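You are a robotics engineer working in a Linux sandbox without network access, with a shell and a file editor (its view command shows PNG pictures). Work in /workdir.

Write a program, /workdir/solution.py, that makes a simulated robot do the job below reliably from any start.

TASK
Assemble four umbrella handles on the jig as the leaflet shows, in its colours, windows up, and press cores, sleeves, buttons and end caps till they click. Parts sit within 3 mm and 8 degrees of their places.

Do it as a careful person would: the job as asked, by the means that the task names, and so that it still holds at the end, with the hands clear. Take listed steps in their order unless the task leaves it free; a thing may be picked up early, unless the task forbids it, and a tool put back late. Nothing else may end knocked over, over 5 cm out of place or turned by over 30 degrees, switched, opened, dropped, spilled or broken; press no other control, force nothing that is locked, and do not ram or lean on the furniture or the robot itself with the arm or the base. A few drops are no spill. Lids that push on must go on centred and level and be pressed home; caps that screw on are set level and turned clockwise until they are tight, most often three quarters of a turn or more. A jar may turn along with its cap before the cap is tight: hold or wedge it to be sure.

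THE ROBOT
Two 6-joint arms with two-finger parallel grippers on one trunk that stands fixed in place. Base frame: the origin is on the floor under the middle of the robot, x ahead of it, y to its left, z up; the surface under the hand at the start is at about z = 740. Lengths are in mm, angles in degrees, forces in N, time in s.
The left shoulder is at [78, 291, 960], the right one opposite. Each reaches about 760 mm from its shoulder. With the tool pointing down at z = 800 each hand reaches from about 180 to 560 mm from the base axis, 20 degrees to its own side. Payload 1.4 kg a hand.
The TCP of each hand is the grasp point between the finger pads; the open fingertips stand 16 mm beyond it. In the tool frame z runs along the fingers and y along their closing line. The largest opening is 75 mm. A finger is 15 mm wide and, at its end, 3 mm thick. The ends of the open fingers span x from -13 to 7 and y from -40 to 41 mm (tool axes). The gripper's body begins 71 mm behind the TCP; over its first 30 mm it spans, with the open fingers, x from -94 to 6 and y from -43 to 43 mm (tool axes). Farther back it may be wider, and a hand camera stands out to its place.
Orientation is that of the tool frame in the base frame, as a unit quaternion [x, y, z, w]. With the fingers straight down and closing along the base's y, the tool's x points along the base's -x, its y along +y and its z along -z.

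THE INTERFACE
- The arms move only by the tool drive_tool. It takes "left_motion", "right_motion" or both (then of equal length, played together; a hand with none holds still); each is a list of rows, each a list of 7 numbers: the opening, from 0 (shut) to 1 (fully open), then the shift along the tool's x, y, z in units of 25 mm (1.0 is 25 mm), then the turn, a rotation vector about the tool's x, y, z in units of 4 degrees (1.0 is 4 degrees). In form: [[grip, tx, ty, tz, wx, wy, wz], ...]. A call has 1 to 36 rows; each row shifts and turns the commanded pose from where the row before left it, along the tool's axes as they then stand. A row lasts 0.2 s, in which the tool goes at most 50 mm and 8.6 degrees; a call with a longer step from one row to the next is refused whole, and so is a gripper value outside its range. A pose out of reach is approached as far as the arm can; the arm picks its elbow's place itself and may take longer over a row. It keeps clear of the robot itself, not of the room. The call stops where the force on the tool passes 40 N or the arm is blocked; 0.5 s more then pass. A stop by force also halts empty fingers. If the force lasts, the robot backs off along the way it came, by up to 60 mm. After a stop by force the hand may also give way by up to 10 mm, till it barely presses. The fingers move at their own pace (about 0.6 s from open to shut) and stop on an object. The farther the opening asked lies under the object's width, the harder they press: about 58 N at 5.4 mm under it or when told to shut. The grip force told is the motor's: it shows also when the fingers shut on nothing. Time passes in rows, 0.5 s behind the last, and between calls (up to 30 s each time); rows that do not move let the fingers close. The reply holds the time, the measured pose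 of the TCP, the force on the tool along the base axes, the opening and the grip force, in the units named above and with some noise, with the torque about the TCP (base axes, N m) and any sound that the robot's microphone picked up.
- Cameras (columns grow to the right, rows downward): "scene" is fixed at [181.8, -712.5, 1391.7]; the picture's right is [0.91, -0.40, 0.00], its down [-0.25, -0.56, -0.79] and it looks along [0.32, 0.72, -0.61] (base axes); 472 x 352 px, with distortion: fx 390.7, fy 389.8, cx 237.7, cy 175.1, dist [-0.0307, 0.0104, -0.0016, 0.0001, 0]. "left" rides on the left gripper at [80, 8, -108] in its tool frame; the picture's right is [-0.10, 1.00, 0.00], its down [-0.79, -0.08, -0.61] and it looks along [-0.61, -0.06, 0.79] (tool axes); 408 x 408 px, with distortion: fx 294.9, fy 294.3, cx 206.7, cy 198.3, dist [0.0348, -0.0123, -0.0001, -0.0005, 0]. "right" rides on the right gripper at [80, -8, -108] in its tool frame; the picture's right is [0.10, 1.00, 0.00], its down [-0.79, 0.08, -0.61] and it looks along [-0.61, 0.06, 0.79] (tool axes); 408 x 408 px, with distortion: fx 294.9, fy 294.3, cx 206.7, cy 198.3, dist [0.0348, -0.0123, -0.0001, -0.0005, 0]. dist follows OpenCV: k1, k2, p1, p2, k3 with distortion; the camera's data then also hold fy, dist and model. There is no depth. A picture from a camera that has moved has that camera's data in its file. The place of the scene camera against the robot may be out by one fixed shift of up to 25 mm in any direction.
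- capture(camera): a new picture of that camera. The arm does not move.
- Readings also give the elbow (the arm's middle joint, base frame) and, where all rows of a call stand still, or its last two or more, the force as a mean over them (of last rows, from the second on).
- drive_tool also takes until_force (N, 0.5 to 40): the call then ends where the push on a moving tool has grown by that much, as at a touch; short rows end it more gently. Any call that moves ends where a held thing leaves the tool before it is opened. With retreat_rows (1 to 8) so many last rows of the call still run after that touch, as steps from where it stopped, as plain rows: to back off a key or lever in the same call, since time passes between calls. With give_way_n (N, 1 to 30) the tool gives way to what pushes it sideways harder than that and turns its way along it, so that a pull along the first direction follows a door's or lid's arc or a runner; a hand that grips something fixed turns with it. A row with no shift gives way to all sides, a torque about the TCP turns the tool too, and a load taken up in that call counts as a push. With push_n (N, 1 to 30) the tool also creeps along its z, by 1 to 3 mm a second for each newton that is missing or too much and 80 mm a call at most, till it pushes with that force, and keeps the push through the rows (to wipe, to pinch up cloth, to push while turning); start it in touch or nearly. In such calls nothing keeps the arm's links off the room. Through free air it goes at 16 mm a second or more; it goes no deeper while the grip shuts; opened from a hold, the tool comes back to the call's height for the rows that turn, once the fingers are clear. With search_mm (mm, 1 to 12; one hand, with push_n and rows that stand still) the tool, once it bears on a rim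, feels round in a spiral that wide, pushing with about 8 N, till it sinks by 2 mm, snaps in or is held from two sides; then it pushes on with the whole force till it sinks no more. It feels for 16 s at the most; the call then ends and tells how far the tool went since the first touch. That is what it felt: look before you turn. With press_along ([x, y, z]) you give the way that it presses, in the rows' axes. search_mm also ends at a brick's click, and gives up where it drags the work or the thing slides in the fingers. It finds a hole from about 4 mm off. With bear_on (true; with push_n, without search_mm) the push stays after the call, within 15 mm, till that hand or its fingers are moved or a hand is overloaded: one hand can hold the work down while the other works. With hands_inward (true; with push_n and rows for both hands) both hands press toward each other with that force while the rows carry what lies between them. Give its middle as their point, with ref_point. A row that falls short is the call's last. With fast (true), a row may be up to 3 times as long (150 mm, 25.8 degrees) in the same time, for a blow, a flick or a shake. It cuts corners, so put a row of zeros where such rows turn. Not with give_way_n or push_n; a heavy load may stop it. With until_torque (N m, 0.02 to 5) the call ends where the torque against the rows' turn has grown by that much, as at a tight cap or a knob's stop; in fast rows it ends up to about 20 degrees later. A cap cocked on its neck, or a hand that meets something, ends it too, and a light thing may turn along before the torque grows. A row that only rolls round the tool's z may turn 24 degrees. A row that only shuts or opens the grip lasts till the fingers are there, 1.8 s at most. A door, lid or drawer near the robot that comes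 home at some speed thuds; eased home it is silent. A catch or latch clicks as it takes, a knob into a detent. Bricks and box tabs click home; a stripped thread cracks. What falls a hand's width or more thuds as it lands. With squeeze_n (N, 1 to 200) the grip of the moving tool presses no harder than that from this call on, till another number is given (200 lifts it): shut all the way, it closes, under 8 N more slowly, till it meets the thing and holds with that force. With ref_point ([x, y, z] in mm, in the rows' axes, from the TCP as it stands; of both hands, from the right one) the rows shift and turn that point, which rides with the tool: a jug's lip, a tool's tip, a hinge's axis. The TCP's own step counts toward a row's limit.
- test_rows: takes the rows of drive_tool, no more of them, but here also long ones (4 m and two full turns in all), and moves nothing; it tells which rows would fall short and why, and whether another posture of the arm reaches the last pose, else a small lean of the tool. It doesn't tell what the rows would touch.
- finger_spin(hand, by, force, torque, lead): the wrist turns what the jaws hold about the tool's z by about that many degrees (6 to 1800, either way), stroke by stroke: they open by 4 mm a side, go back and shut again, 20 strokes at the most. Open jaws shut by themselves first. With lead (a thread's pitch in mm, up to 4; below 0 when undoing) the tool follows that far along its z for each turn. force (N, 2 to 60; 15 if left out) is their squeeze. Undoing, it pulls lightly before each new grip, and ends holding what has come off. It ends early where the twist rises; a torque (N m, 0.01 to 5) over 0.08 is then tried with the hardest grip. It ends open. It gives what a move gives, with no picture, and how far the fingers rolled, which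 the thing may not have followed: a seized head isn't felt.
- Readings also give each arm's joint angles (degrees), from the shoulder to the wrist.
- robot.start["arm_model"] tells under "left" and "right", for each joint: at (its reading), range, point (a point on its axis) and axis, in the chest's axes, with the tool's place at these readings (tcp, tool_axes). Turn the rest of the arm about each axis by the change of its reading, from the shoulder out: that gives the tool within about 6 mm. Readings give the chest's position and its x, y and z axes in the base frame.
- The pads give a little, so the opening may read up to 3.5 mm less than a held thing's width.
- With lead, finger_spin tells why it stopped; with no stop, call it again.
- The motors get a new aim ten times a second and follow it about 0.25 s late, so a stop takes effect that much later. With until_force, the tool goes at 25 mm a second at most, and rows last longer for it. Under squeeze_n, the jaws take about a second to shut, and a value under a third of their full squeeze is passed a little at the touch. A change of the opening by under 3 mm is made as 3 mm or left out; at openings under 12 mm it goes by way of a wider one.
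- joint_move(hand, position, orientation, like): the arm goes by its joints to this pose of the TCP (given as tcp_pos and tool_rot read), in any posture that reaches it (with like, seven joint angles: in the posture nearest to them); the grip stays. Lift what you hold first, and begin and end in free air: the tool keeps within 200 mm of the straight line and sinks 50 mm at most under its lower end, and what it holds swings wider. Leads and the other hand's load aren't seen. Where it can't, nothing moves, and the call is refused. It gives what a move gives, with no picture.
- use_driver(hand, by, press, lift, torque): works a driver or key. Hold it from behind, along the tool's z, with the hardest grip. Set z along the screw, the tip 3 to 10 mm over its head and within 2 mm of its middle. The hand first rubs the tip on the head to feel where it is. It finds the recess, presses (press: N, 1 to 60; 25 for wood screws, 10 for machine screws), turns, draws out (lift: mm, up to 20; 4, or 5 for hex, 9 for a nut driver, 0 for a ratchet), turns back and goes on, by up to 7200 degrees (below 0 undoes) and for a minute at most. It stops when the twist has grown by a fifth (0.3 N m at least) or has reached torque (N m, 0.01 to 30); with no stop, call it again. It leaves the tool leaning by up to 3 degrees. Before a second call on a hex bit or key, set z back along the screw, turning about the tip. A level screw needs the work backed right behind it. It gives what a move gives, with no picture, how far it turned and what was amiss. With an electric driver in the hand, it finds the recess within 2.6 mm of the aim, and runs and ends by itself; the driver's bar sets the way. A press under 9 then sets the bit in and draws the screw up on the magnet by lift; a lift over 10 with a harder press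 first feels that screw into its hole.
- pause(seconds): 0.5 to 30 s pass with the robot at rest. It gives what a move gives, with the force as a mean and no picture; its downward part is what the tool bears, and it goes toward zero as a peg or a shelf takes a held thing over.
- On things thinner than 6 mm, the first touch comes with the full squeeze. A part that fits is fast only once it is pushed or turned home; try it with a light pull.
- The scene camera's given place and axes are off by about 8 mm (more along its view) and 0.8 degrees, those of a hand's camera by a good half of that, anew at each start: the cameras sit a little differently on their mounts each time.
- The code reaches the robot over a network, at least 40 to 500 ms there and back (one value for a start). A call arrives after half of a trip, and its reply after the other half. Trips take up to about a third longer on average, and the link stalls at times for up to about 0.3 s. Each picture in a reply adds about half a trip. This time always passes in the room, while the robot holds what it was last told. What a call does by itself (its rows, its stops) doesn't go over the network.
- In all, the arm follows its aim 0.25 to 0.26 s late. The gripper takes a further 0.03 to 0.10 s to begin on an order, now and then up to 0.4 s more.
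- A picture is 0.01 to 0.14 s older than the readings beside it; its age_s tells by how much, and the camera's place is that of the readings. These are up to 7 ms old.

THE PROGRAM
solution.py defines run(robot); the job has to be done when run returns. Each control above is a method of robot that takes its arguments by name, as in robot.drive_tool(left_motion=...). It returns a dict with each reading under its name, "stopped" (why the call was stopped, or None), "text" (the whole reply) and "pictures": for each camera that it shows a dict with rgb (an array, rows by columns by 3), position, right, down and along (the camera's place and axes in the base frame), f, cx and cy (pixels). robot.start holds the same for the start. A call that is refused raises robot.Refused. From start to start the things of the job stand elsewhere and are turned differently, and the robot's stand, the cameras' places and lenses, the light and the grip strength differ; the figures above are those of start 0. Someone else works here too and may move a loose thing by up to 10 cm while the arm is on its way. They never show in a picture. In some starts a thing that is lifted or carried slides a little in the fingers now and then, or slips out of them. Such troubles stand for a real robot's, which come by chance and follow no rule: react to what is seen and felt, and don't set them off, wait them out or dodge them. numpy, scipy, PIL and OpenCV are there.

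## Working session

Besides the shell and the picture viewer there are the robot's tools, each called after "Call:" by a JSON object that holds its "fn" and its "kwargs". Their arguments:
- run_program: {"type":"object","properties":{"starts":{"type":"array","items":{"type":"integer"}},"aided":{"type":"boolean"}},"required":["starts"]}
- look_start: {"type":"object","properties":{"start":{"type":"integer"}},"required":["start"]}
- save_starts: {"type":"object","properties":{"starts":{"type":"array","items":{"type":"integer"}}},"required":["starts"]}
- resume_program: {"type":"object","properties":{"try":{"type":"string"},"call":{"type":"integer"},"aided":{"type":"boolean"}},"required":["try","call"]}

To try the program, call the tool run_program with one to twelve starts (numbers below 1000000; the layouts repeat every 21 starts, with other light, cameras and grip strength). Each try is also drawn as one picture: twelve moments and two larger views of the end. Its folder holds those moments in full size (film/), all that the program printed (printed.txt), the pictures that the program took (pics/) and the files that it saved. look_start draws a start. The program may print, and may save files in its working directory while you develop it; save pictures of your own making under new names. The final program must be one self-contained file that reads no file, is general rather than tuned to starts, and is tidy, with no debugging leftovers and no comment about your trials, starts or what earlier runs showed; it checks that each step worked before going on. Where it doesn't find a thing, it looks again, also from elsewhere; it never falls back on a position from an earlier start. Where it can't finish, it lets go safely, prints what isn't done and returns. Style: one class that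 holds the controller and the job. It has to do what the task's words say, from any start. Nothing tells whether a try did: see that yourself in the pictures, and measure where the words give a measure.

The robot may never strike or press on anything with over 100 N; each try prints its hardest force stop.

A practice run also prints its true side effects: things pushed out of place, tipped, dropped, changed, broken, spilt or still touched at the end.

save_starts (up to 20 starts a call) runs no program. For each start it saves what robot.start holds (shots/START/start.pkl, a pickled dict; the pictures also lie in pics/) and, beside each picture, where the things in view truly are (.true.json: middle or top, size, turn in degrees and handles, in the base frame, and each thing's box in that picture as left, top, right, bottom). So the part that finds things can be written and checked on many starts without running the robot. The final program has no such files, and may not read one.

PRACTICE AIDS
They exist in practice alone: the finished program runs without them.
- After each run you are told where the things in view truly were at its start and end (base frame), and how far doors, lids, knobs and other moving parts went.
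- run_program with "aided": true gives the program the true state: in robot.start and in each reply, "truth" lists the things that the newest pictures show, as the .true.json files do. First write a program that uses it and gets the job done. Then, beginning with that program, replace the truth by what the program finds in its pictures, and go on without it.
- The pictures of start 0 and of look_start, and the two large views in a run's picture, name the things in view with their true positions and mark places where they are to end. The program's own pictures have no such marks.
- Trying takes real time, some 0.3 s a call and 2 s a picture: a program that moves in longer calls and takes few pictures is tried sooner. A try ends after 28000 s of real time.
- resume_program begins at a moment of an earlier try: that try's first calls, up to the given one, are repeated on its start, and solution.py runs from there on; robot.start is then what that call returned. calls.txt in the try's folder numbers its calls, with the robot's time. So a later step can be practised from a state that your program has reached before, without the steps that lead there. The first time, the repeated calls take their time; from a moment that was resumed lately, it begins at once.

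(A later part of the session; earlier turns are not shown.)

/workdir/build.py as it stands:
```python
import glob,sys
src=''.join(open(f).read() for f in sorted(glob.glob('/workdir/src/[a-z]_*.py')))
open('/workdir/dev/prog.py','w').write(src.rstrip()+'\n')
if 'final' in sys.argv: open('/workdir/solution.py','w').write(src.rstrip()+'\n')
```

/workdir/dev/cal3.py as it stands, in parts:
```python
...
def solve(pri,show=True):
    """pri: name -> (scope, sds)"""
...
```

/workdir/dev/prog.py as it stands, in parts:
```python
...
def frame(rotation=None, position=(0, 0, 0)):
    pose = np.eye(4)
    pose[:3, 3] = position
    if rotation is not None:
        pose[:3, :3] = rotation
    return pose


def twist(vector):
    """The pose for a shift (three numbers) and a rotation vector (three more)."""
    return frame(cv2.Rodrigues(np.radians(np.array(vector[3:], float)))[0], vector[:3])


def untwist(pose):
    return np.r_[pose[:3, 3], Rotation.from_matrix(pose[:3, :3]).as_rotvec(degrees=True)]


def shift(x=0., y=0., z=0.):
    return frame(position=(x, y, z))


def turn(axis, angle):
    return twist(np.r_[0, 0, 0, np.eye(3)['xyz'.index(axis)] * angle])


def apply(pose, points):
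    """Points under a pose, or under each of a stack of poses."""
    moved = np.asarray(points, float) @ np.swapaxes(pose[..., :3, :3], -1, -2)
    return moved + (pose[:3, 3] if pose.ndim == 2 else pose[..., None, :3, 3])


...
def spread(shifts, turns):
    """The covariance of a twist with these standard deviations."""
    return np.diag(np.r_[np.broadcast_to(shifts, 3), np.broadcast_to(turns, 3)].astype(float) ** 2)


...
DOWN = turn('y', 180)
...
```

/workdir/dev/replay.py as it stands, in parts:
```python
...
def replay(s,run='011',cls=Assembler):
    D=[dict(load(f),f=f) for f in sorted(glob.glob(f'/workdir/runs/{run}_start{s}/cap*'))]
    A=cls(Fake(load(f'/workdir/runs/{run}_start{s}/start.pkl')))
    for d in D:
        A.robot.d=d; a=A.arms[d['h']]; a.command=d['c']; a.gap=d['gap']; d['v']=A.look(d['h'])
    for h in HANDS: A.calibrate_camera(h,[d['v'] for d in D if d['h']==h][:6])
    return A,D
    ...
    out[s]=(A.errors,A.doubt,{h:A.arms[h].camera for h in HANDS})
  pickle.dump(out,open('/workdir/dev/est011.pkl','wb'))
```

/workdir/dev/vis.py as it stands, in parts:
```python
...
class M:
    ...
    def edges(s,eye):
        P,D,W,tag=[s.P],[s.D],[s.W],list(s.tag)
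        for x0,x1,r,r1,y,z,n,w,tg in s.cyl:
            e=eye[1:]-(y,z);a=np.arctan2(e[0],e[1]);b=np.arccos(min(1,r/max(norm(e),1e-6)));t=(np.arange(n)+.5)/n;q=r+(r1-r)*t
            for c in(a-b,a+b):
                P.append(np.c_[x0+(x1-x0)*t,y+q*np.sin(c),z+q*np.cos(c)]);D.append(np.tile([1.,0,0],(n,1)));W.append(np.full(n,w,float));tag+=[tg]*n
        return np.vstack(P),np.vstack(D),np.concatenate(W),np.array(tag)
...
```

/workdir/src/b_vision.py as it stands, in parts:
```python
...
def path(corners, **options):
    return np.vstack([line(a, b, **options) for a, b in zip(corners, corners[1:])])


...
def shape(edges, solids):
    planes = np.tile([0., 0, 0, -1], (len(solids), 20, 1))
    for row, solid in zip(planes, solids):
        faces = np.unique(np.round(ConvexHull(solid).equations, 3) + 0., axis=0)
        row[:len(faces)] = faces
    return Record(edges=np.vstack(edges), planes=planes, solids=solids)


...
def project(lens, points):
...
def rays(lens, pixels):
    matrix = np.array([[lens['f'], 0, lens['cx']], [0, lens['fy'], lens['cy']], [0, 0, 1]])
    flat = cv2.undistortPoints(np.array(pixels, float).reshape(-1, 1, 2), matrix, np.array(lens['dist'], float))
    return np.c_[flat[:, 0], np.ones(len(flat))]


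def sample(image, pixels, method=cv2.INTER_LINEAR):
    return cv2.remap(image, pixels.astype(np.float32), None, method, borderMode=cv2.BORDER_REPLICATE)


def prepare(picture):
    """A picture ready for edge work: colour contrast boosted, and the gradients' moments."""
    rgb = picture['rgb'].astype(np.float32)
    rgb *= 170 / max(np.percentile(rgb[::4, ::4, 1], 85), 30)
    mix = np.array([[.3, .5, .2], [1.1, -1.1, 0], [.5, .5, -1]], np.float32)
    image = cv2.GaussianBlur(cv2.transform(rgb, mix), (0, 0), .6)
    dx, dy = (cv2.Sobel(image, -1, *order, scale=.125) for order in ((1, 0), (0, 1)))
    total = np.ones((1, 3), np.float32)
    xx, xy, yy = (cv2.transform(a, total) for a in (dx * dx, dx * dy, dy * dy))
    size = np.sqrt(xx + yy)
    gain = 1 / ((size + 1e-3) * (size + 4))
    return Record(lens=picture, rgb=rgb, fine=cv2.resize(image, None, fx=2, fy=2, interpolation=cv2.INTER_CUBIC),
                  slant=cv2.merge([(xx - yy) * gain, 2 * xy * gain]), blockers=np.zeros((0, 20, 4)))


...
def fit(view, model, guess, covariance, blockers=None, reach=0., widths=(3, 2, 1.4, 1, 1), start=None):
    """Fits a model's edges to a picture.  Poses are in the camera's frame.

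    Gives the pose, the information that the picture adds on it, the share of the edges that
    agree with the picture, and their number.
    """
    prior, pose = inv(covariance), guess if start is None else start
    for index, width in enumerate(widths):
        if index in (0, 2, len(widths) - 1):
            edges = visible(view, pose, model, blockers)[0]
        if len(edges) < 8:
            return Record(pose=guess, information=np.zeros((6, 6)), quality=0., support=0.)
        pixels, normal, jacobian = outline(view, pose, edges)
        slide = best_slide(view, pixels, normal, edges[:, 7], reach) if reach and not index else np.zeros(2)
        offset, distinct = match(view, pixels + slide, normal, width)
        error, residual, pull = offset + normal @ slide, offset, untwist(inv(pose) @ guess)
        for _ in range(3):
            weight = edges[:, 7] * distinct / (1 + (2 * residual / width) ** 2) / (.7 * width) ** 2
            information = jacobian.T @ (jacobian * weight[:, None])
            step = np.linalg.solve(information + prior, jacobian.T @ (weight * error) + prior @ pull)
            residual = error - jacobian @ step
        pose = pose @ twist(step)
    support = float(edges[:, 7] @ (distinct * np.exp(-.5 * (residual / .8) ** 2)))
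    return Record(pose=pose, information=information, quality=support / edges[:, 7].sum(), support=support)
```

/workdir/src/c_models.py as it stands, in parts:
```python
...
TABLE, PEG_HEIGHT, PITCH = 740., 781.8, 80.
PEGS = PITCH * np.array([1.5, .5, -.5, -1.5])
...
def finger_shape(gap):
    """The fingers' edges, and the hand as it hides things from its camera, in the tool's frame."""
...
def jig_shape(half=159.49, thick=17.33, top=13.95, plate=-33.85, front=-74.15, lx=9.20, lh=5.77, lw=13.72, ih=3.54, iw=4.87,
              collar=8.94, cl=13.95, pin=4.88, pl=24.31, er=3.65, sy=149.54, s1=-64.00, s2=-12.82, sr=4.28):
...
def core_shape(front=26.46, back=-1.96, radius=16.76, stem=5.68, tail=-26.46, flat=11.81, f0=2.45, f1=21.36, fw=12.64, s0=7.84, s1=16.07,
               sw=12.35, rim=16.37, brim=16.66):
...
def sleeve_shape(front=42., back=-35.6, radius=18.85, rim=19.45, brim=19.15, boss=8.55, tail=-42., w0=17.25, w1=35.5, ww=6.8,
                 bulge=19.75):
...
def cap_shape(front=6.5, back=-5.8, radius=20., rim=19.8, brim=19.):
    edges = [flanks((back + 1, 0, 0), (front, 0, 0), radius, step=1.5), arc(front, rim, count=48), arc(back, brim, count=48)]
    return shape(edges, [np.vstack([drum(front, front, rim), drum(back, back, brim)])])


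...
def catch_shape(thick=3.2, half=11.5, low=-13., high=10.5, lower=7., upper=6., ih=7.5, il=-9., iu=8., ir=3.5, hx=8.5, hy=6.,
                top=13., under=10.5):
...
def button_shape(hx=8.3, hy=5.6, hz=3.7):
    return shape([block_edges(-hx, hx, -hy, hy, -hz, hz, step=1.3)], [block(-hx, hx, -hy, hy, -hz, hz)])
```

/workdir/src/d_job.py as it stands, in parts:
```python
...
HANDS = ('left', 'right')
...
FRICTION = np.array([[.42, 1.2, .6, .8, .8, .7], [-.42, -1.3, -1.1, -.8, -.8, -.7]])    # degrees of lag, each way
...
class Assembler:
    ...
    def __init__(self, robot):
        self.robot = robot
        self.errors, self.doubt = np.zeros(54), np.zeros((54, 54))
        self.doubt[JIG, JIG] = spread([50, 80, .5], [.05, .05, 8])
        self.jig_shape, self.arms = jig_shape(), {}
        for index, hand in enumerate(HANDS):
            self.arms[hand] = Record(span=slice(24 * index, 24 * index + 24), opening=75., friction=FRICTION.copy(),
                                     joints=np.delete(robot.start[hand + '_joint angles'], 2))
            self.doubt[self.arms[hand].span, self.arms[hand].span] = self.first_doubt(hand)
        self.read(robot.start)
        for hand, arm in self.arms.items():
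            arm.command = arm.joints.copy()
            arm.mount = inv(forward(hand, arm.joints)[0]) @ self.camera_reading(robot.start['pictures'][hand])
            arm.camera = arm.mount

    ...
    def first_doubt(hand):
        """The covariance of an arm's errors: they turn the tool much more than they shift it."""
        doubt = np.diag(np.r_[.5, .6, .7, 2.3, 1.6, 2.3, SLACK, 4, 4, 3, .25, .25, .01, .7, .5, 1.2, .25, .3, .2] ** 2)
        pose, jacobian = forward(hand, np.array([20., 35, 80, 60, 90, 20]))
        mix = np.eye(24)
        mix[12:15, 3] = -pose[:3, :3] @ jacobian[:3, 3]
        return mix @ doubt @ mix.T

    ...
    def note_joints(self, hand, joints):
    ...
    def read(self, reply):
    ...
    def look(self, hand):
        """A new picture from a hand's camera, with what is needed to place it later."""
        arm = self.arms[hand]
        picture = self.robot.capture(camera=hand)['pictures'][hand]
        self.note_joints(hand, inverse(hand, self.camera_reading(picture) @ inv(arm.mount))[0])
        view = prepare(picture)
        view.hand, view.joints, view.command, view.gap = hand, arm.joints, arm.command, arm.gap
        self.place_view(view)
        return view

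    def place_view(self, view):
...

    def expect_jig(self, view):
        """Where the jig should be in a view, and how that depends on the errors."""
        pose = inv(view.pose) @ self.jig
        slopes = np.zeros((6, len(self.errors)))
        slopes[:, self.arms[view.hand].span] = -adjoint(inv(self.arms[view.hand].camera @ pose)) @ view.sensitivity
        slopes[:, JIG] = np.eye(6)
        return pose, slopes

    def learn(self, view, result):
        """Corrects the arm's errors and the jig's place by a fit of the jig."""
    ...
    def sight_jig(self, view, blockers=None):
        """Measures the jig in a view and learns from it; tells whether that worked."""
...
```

```bash
cd /workdir; python - <<'E'
s=open('src/b_vision.py').read()
s=s.replace("""    support = float(edges[:, 7] @ (distinct * np.exp(-.5 * (residual / .8) ** 2)))
""","""    slant = sample(view.slant, (pixels + (error - residual)[:, None] * normal)[None])[0]
    aligned = (slant[:, 0] * (normal[:, 0] ** 2 - normal[:, 1] ** 2) + 2 * slant[:, 1] * normal.prod(1)) / (norm(slant, axis=1) + .1)
    support = float(edges[:, 7] @ (distinct * np.clip(aligned / .7, 0, 1) * np.exp(-.5 * (residual / .7) ** 2)))
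""")
s=s.replace("""    return Record(lens=picture, rgb=rgb,""","""    logs = np.log(cv2.GaussianBlur(rgb, (0, 0), .7) + 10)
    tone = cv2.transform(logs, np.array([[0, 1, 0], [1, -1, 0], [0, 1, -1]], np.float32))
    return Record(lens=picture, rgb=rgb, tone=tone,""")
s=s.replace('''colour contrast boosted, and the gradients' moments."""''','''colour contrast boosted, and the gradients' moments.

    Its tone holds the logarithms of green, of red over green and of green over blue.
    """''')
s+='''def pin(view, guess, covariance, points, pixels):
    """The likeliest pose near the guess that puts these points of a model on these pixels."""
    pose, prior = guess, inv(covariance)
    for _ in range(3):
        now = project(view.lens, apply(pose, points))
        jacobian = np.stack([(project(view.lens, apply(pose @ twist(step), points)) - now).ravel() / .01
                             for step in .01 * np.eye(6)], 1)
        pull = jacobian.T @ (pixels - now).ravel() + prior @ untwist(inv(pose) @ guess)
        pose = pose @ twist(np.linalg.solve(jacobian.T @ jacobian + prior, pull))
    return pose


def cover(view, solids, grow=0):
    """The mask of the pixels that convex solids cover; their corners are in the camera's frame."""
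    mask = np.zeros(view.rgb.shape[:2], np.uint8)
    for solid in solids:
        if solid[:, 2].min() > 5:
            cv2.fillConvexPoly(mask, cv2.convexHull(np.round(8 * project(view.lens, solid)).astype(np.int32)), 1, shift=3)
    return cv2.dilate(mask, np.ones((2 * grow + 1,) * 2, np.uint8)) > 0


def on_level(view, pixels, height):
    """Where the rays of these pixels meet a level plane; rays that don't are carried far off."""
    directions = rays(view.lens, pixels) @ view.pose[:3, :3].T
    return view.pose[:3, 3] + directions * (height - view.pose[2, 3]) / np.minimum(directions[:, 2:], -.02)


def blobs(view, mask, height):
    """The patches of a mask, each with its place on a level plane and its area in mm2 across the view."""
    count, labels, stats, centres = cv2.connectedComponentsWithStats(mask.astype(np.uint8), connectivity=4)
    found = []
    for index in np.flatnonzero(stats[1:, 4] >= 6) + 1:
        place = on_level(view, centres[index], height)[0]
        offset = apply(inv(view.pose), place)
        area = stats[index, 4] * offset[2] ** 3 / norm(offset) / view.lens['f'] ** 2
        found.append(Record(pixel=centres[index], place=place, area=area, mask=labels == index))
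    return found


def painted(tone, colour):
    """Which pixels show a colour; their tone is taken against the table's."""
    light, red, yellow = np.moveaxis(tone, -1, 0)
    return {'red': (red > .55) & (yellow < .3) & (light < -.45),
            'yellow': (yellow > .55) & (red < .3) & (light > -.9),
            'blue': (yellow < -.42) & (red < -.12),
            'pink': (red > .16) & (red < .6) & (yellow < -.13) & (light > -.9),
            'teal': (red < -.36) & (yellow > -.42),
            'black': (light < -.62) & (np.abs(red + .05) < .13) & (yellow < -.02) & (yellow > -.38),
            'white': (light > -.55) & (np.abs(red + .05) < .09) & (yellow < -.09) & (yellow > -.38),
            'beige': (yellow > .09) & (yellow < .55) & (red > .02) & (red < .03 + .55 * yellow) & (light > -.9),
            'wood': (red > .085) & (red < .35) & (yellow > .02) & (yellow < .5)}[colour]


'''
open('src/b_vision.py','w').write(s)

s=open('src/c_models.py').read()
s+='''def hand_points(gap):
    """Points on the hand's skin, in the tool's frame: fingers, body, wrist and camera."""
    points = []
    for z, back, thick in ((16, -5, 2.8), (12, -9, 3.5), (7, -13.5, 4.4), (1, -18.5, 5.4), (-7, -26, 6.8), (-16, -34, 9.5),
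                           (-26, -43, 13.7), (-38, -57, 18.5), (-54, -78, 23)):
        for x in np.linspace(back, 6.2, 3 if z > 10 else 5):
            points += [(x, side * (gap / 2 + y), z) for side in (-1, 1) for y in (0, thick)]
    points += product((-94, -69, -44, -19, 7), (-46, -23, 0, 23, 46), (-68,))
    points += product((-94, -44, 7), (-46, 46), (-101,))
    points += product((-80, -8), (-32, 0, 32), (-135, -175))
    points += [(x, y, z) for x, z in ((62, -86), (96, -112), (112, -136), (35, -112)) for y in (-32, -11, 11, 32)]
    return np.array(points, float)


def round_grasps(stations, width, depth):
    """Grasps across a round part; rows of (pose, width, cost, whether it can go on the jig so)."""
    for x, lean, pitch, flip in product(stations, range(-180, 180, 10), range(-45, 56, 10), (0, 180)):
        pose = shift(x) @ turn('x', lean) @ turn('z', flip) @ turn('y', -pitch) @ DOWN @ shift(.45 * (16 - depth) - .5, 0, -depth)
        cost = (min(abs(lean), 40) / 22) ** 2 + ((pitch - 22) / 22) ** 2 + abs(x - stations[0]) / 8
        yield pose, width, cost, abs(lean) <= 30 and not flip


def pinch(rotation, point):
    """The tool's pose that puts the middle of the fingertips' lower edge at a point, and no corner below it."""
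    slope = np.clip(-rotation[2, 0] / .35, -1, 1)
    position = point - apply(rotation, (.5 + 3.3 * slope, 0, 15))
    position[2] = point[2] - apply(rotation, [(-5, 0, 16), (6, 0, 16)])[:, 2].min()
    return shift(*position) @ rotation


def small_grasps(final_width, level, sides):
    """Grasps of a catch or button: across y from above for the jig, and across any of the sides to move it."""
    for pitch, flip in product(range(-15, 51, 5), (0, 180)):
        pose = pinch(turn('z', flip) @ turn('y', -pitch) @ DOWN, np.array([0, 0, level]))
        yield pose, final_width, ((pitch - 8) / 20) ** 2, True
    for (rotation, width, centres), angle, flip in product(sides, range(-180, 180, 10), (0, 180)):
        for index, (centre, back) in enumerate(product(centres, (0, 3))):
            pose = shift(*centre) @ rotation @ turn('z', flip) @ turn('y', -angle) @ DOWN @ shift(-.5, 0, -11 - back)
            yield pose, width, 1 + .3 * index, False


def kind(model, grasps, symmetries, rests):
    poses, widths, costs, final = map(np.array, zip(*grasps))
    return Record(shape=model, grasps=poses, widths=widths, costs=costs, final=final, symmetries=symmetries, rests=rests)


def part_kinds():
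    """For each kind of part: its shape, its grasps, the turns that leave it alike, and how it can lie."""
    same, half = np.eye(4), turn('z', 180)
    flips = [same, half, turn('x', 180), turn('y', 180)]
    return {
        'core': kind(core_shape(), round_grasps((10, 6), 33.6, 7), [same], [shift(z=16.8)]),
        'sleeve': kind(sleeve_shape(), round_grasps((0,), 39.5, 6), [same], [shift(z=19.8)]),
        'cap': kind(cap_shape(), round_grasps((-.5,), 40, 9), [same], [shift(z=20)]),
        'catch': kind(catch_shape(), small_grasps(23, -1., [(same, 23, [(0, 0, 1)]), (turn('z', 90), 17, [(0, 0, 10)])]),
                      [same, half], [shift(z=13), shift(z=6.2) @ turn('y', 77), shift(z=11.5) @ turn('x', 90)]),
        'button': kind(button_shape(), small_grasps(12, -1.2, [(same, 12, [(0, 0, 0)]), (turn('z', 90), 17, [(0, 0, 0)]),
                                                              (turn('x', 90), 8.4, [(0, 0, 0)])]),
                       flips, [shift(z=4.2), shift(z=6) @ turn('x', 90), shift(z=8.5) @ turn('y', 90)])}


'''
open('src/c_models.py','w').write(s)

s=open('src/d_job.py').read()
s=s.replace("np.r_[.5, .6, .7, 2.3, 1.6, 2.3,","np.r_[.5, .6, .7, 2.5, 2, 3,")
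s=s.replace("        self.jig_shape, self.arms = jig_shape(), {}\n","        self.jig_shape, self.kinds, self.things, self.fixtures, self.arms = jig_shape(), part_kinds(), [], [], {}\n")
s=s.replace("friction=FRICTION.copy(),\n","friction=FRICTION.copy(),\n                                     table=np.float32([5.14, .08, .21]), held=None,\n")
s=s.replace("        view.hand, view.joints","        view.tone -= arm.table\n        view.hand, view.joints")
s=s.replace("    def expect_jig(",'''    def balance_colours(self, hand, views):
        """Takes the commonest pale yellow on the table's plane for the table's tone in this camera."""
        grid, tones = np.array(list(product(range(230, 640, 12), range(-450, 560, 12), [TABLE]))), []
        for view in views:
            points = apply(inv(view.pose), grid)
            pixels = project(view.lens, points)
            seen = (points[:, 2] > 50) & (pixels > 0).all(1) & (pixels < view.rgb.shape[0]).all(1)
            tones.append(sample(view.tone, pixels[None])[0][seen])
        tones = np.vstack(tones)
        tones = tones[(tones[:, 0] > -.4) & (norm(tones[:, 1:], axis=1) < .15)]
        middle = np.median(tones, axis=0)
        for _ in range(4):
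            middle = np.median(tones[norm(tones[:, 1:] - middle[1:], axis=1) < .05], axis=0)
        self.arms[hand].table += middle
        for view in views:
            view.tone -= middle

    def find_jig(self, view):
        """Looks for the jig by the coloured labels on its wall; tells whether it was found."""
        self.note_joints(view.hand, view.joints)
        self.place_view(view)
        pose, slopes = self.expect_jig(view)
        doubt = slopes @ self.doubt @ slopes.T + spread(.5, .2)
        free = ~cover(view, [apply(inv(self.arms[view.hand].camera), s) for s in finger_shape(view.gap).solids[2:]], 2)
        marks = []
        for y, colour, area in zip(PEGS, ('red', 'blue', 'pink', 'teal'), (60, 200, 200, 200)):
            for blob in blobs(view, painted(view.tone, colour) & free, PEG_HEIGHT + 14):
                if .3 < blob.area / area < 2 and np.abs(blob.place - apply(self.jig, (0, y, 0))).max() < 170:
                    marks.append(((9.2, y, 14), blob.pixel, blob.place))
        pairs = [(a, b) for a, b in product(marks, marks)
                 if a[0][1] > b[0][1] and norm((a[2] - b[2]) / (a[0][1] - b[0][1]) - (0, 1, 0)) < .4]
        best = None
        for group in sorted(pairs, key=lambda pair: pair[1][0][1] - pair[0][0][1])[:8] + [(mark,) for mark in marks[:6]]:
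            points, pixels = (np.array([mark[i] for mark in group]) for i in (0, 1))
            for roll in (0, -4, 4):
                start = pin(view, pose @ turn('x', roll), doubt, points, pixels)
                result = fit(view, self.jig_shape, pose, 2 * doubt, reach=5, widths=(5, 4, 3, 2, 1.4, 1, 1), start=start)
                if result.support > 80 and (best is None or result.quality > best.quality):
                    best = result
            if best and best.quality > .72:
                break
        self.last = best
        if best is None or best.quality < .58:
            return False
        self.learn(view, best)
        return True

    def expect_jig(''')
open('src/d_job.py','w').write(s)
E
python build.py; cat > tmp/j1.py <<'E'
import sys;sys.path.insert(0,'dev')
from replay import *
out={}
for s in (2,4,7,9,12,15,17,19):
    A,D=replay(s); Q=[]
    for h in HANDS:
        Dh=[d for d in D if d['h']==h]; A.balance_colours(h,[d['v'] for d in Dh[:10]]); 
        for d in Dh[10:]: d['v'].tone-=A.arms[h].table-np.float32([5.14,.08,.21])
        v=Dh[5]['v'] if h=='left' else [d for d in Dh if 'jig' in d['f']][1]['v']
        t=time.time(); ok=A.find_jig(v); Q.append('%s[%s %.2f %.1fs]'%(A.arms[h].table,ok,A.last.quality if A.last else 0,time.time()-t))
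        for d in Dh:
            A.note_joints(h,d['v'].joints); A.place_view(d['v']); A.last=None; ok=A.sight_jig(d['v'])
            if A.last: Q.append('%d'%(100*A.last.quality))
        A.note_joints(h,v.joints+50)
    print(s,untwist(A.jig)[[0,1,5]],' '.join(Q),A.errors[:6],A.errors[24:30])
    out[s]=(A.errors,A.doubt,{h:A.arms[h].table for h in HANDS})
pickle.dump(out,open('/workdir/dev/est011.pkl','wb'))
E
time python tmp/j1.py
```

```text
2 [519.31 115.19   0.2 ] [5.14 0.09 0.24][True 0.72 0.2s] 79 72 77 86 77 72 70 65 65 77 67 73 82 84 [5.19 0.1  0.24][True 0.72 0.3s] 76 77 70 72 63 68 66 [0.08 0.38 0.72 4.64 0.1  0.09] [ 0.31  0.15  0.46 -1.02  0.16 -2.65]
4 [516.89  17.45  -0.14] [5.16 0.08 0.24][True 0.77 0.2s] 83 76 82 74 77 65 67 65 80 65 80 70 77 82 [5.15 0.1  0.24][True 0.67 0.5s] 66 73 70 66 65 64 75 67 69 58 70 65 66 65 65 [-0.14  0.15  0.94 -1.67 -1.43  1.29] [ 0.04  0.27  1.1  -0.78  0.69  2.42]
7 [471.42 131.31   0.65] [5.11 0.12 0.24][True 0.81 0.2s] 81 89 81 87 78 81 81 78 69 87 66 83 80 79 79 76 69 84 82 [5.18 0.12 0.24][True 0.80 0.6s] 61 77 64 79 69 67 76 [-0.11  0.32  0.08 -0.31  3.14 -6.5 ] [1.17 0.16 0.72 3.49 1.83 0.07]
9 [469.57  63.66  -0.23] [5.14 0.11 0.23][True 0.80 0.1s] 85 79 86 78 83 75 72 69 86 69 85 77 [5.17 0.14 0.24][True 0.79 0.1s] 67 79 70 78 70 69 76 [-0.19  0.46  0.48  2.16 -1.51  0.95] [ 0.11  0.37  0.66 -0.87  1.51 -0.17]
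12 [518.05  19.51  -0.17] [5.18 0.07 0.23][True 0.74 0.1s] 82 74 78 70 73 67 68 67 78 63 76 [5.14 0.07 0.2 ][True 0.74 0.2s] 72 74 75 74 68 67 77 75 73 75 78 [-0.35  0.08  1.32  2.31 -0.37  0.98] [-0.4   0.22  0.45 -0.3  -1.43  0.61]
15 [518.2  115.81  -0.27] [5.17 0.01 0.14][True 0.68 0.6s] 71 67 77 89 65 65 65 55 58 75 62 68 65 68 70 72 [5.18 0.07 0.19][True 0.75 0.2s] 72 73 71 74 67 66 73 69 76 [ 0.48  0.76  0.65 -0.69  0.48  2.67] [-0.35  0.4   0.79  0.08 -0.69 -2.61]
17 [518.34  23.41   0.13] [5.16 0.11 0.23][True 0.76 0.2s] 83 83 75 82 77 79 68 69 67 80 67 82 78 78 [ 5.15 -0.01  0.15][False 0.58 1.1s] 68 73 75 71 68 61 64 72 62 74 [-0.26  0.57  0.5   0.26 -0.67  2.94] [-0.76  0.36  0.56  3.71 -2.47  0.94]
19 [519.72 128.35   0.48] [5.15 0.05 0.16][True 0.75 0.2s] 79 74 82 91 77 72 74 66 64 82 62 74 75 76 70 75 74 78 [5.17 0.1  0.2 ][True 0.68 0.3s] 61 71 60 67 61 61 76 [-0.19  0.32  0.63 -3.12  1.47 -3.89] [ 0.98  0.16  0.37 -0.05  1.24  2.37]
real	0m27.892s
user	0m25.473s
sys	0m2.351s
```

```bash
cd /workdir && ls -la . src dev tmp | head -150 && wc -l src/*
```

```text
.:
total 56
drwxr-xr-x  9 agent agent 4096 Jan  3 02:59 .
drwxr-xr-x 22 root  root  4096 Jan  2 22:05 ..
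-rw-r--r--  1 agent agent  238 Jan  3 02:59 build.py
drwxr-xr-x  3 agent agent 4096 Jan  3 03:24 dev
drwxr-xr-x  2 agent agent 4096 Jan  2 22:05 pics
drwxr-xr-x 20 agent agent 4096 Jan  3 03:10 runs
drwxr-xr-x 42 agent agent 4096 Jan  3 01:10 shots
-rw-r--r--  1 agent agent 2626 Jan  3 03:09 solution.py
drwxr-xr-x  2 agent agent 4096 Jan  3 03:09 src
drwxr-xr-x  3 agent agent 4096 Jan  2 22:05 start0
drwxr-xr-x  2 agent agent 4096 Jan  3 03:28 tmp
-rw-r--r--  1 agent agent  459 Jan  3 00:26 tr.py
-rw-r--r--  1 agent agent  640 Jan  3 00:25 up.py

dev:
total 2152
drwxr-xr-x 3 agent agent    4096 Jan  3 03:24 .
drwxr-xr-x 9 agent agent    4096 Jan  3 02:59 ..
drwxr-xr-x 2 agent agent    4096 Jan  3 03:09 __pycache__
-rw-r--r-- 1 agent agent    2946 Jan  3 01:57 armcal.py
-rw-r--r-- 1 agent agent 1231536 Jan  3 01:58 cal.pkl
-rw-r--r-- 1 agent agent    3742 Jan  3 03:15 cal2.py
-rw-r--r-- 1 agent agent    3939 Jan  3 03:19 cal3.py
-rw-r--r-- 1 agent agent    3244 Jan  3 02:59 dv.py
-rw-r--r-- 1 agent agent  191577 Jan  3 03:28 est011.pkl
-rw-r--r-- 1 agent agent    1995 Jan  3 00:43 exp.py
-rw-r--r-- 1 agent agent   14342 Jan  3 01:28 fing.pkl
-rw-r--r-- 1 agent agent    2933 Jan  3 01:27 fing.py
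-rw-r--r-- 1 agent agent   14379 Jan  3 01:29 fing2.pkl
-rw-r--r-- 1 agent agent   53352 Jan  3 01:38 jig0.pkl
-rw-r--r-- 1 agent agent   50441 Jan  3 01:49 jig1.pkl
-rw-r--r-- 1 agent agent    1282 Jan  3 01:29 jigfit.py
-rw-r--r-- 1 agent agent    1583 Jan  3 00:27 kin.py
-rw-r--r-- 1 agent agent    2291 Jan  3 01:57 models.py
-rw-r--r-- 1 agent agent  513640 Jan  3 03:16 obs.pkl
-rw-r--r-- 1 agent agent   41179 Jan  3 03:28 prog.py
-rw-r--r-- 1 agent agent    1947 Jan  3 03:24 replay.py
-rw-r--r-- 1 agent agent     952 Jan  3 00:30 show.py
-rw-r--r-- 1 agent agent    9733 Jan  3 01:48 vis.py
-rw-r--r-- 1 agent agent    1260 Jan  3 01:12 vis0.py

src:
total 60
drwxr-xr-x 2 agent agent  4096 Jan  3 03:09 .
drwxr-xr-x 9 agent agent  4096 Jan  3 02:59 ..
-rw-r--r-- 1 agent agent  4706 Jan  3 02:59 a_geom.py
-rw-r--r-- 1 agent agent 13155 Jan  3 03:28 b_vision.py
-rw-r--r-- 1 agent agent  9437 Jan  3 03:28 c_models.py
-rw-r--r-- 1 agent agent 13881 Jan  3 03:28 d_job.py

tmp:
total 294300
drwxr-xr-x 2 agent agent      4096 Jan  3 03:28 .
drwxr-xr-x 9 agent agent      4096 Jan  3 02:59 ..
-rw-r--r-- 1 agent agent   1908205 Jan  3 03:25 a.png
-rw-r--r-- 1 agent agent   1432109 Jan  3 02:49 b.png
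-rw-r--r-- 1 agent agent   2344051 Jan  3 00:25 c.png
-rw-r--r-- 1 agent agent       329 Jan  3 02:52 c1.py
-rw-r--r-- 1 agent agent       405 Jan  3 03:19 c4.py
-rw-r--r-- 1 agent agent      2189 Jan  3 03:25 col.py
-rw-r--r-- 1 agent agent       497 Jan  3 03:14 f1.py
-rw-r--r-- 1 agent agent 295627878 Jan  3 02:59 items.pkl
-rw-r--r-- 1 agent agent       947 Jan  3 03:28 j1.py
-rw-r--r-- 1 agent agent      1804 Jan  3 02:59 m1.py
-rw-r--r-- 1 agent agent       858 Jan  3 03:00 m2.py
-rw-r--r-- 1 agent agent       681 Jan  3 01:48 t.py
  115 src/a_geom.py
  252 src/b_vision.py
  152 src/c_models.py
  262 src/d_job.py
  781 total
```

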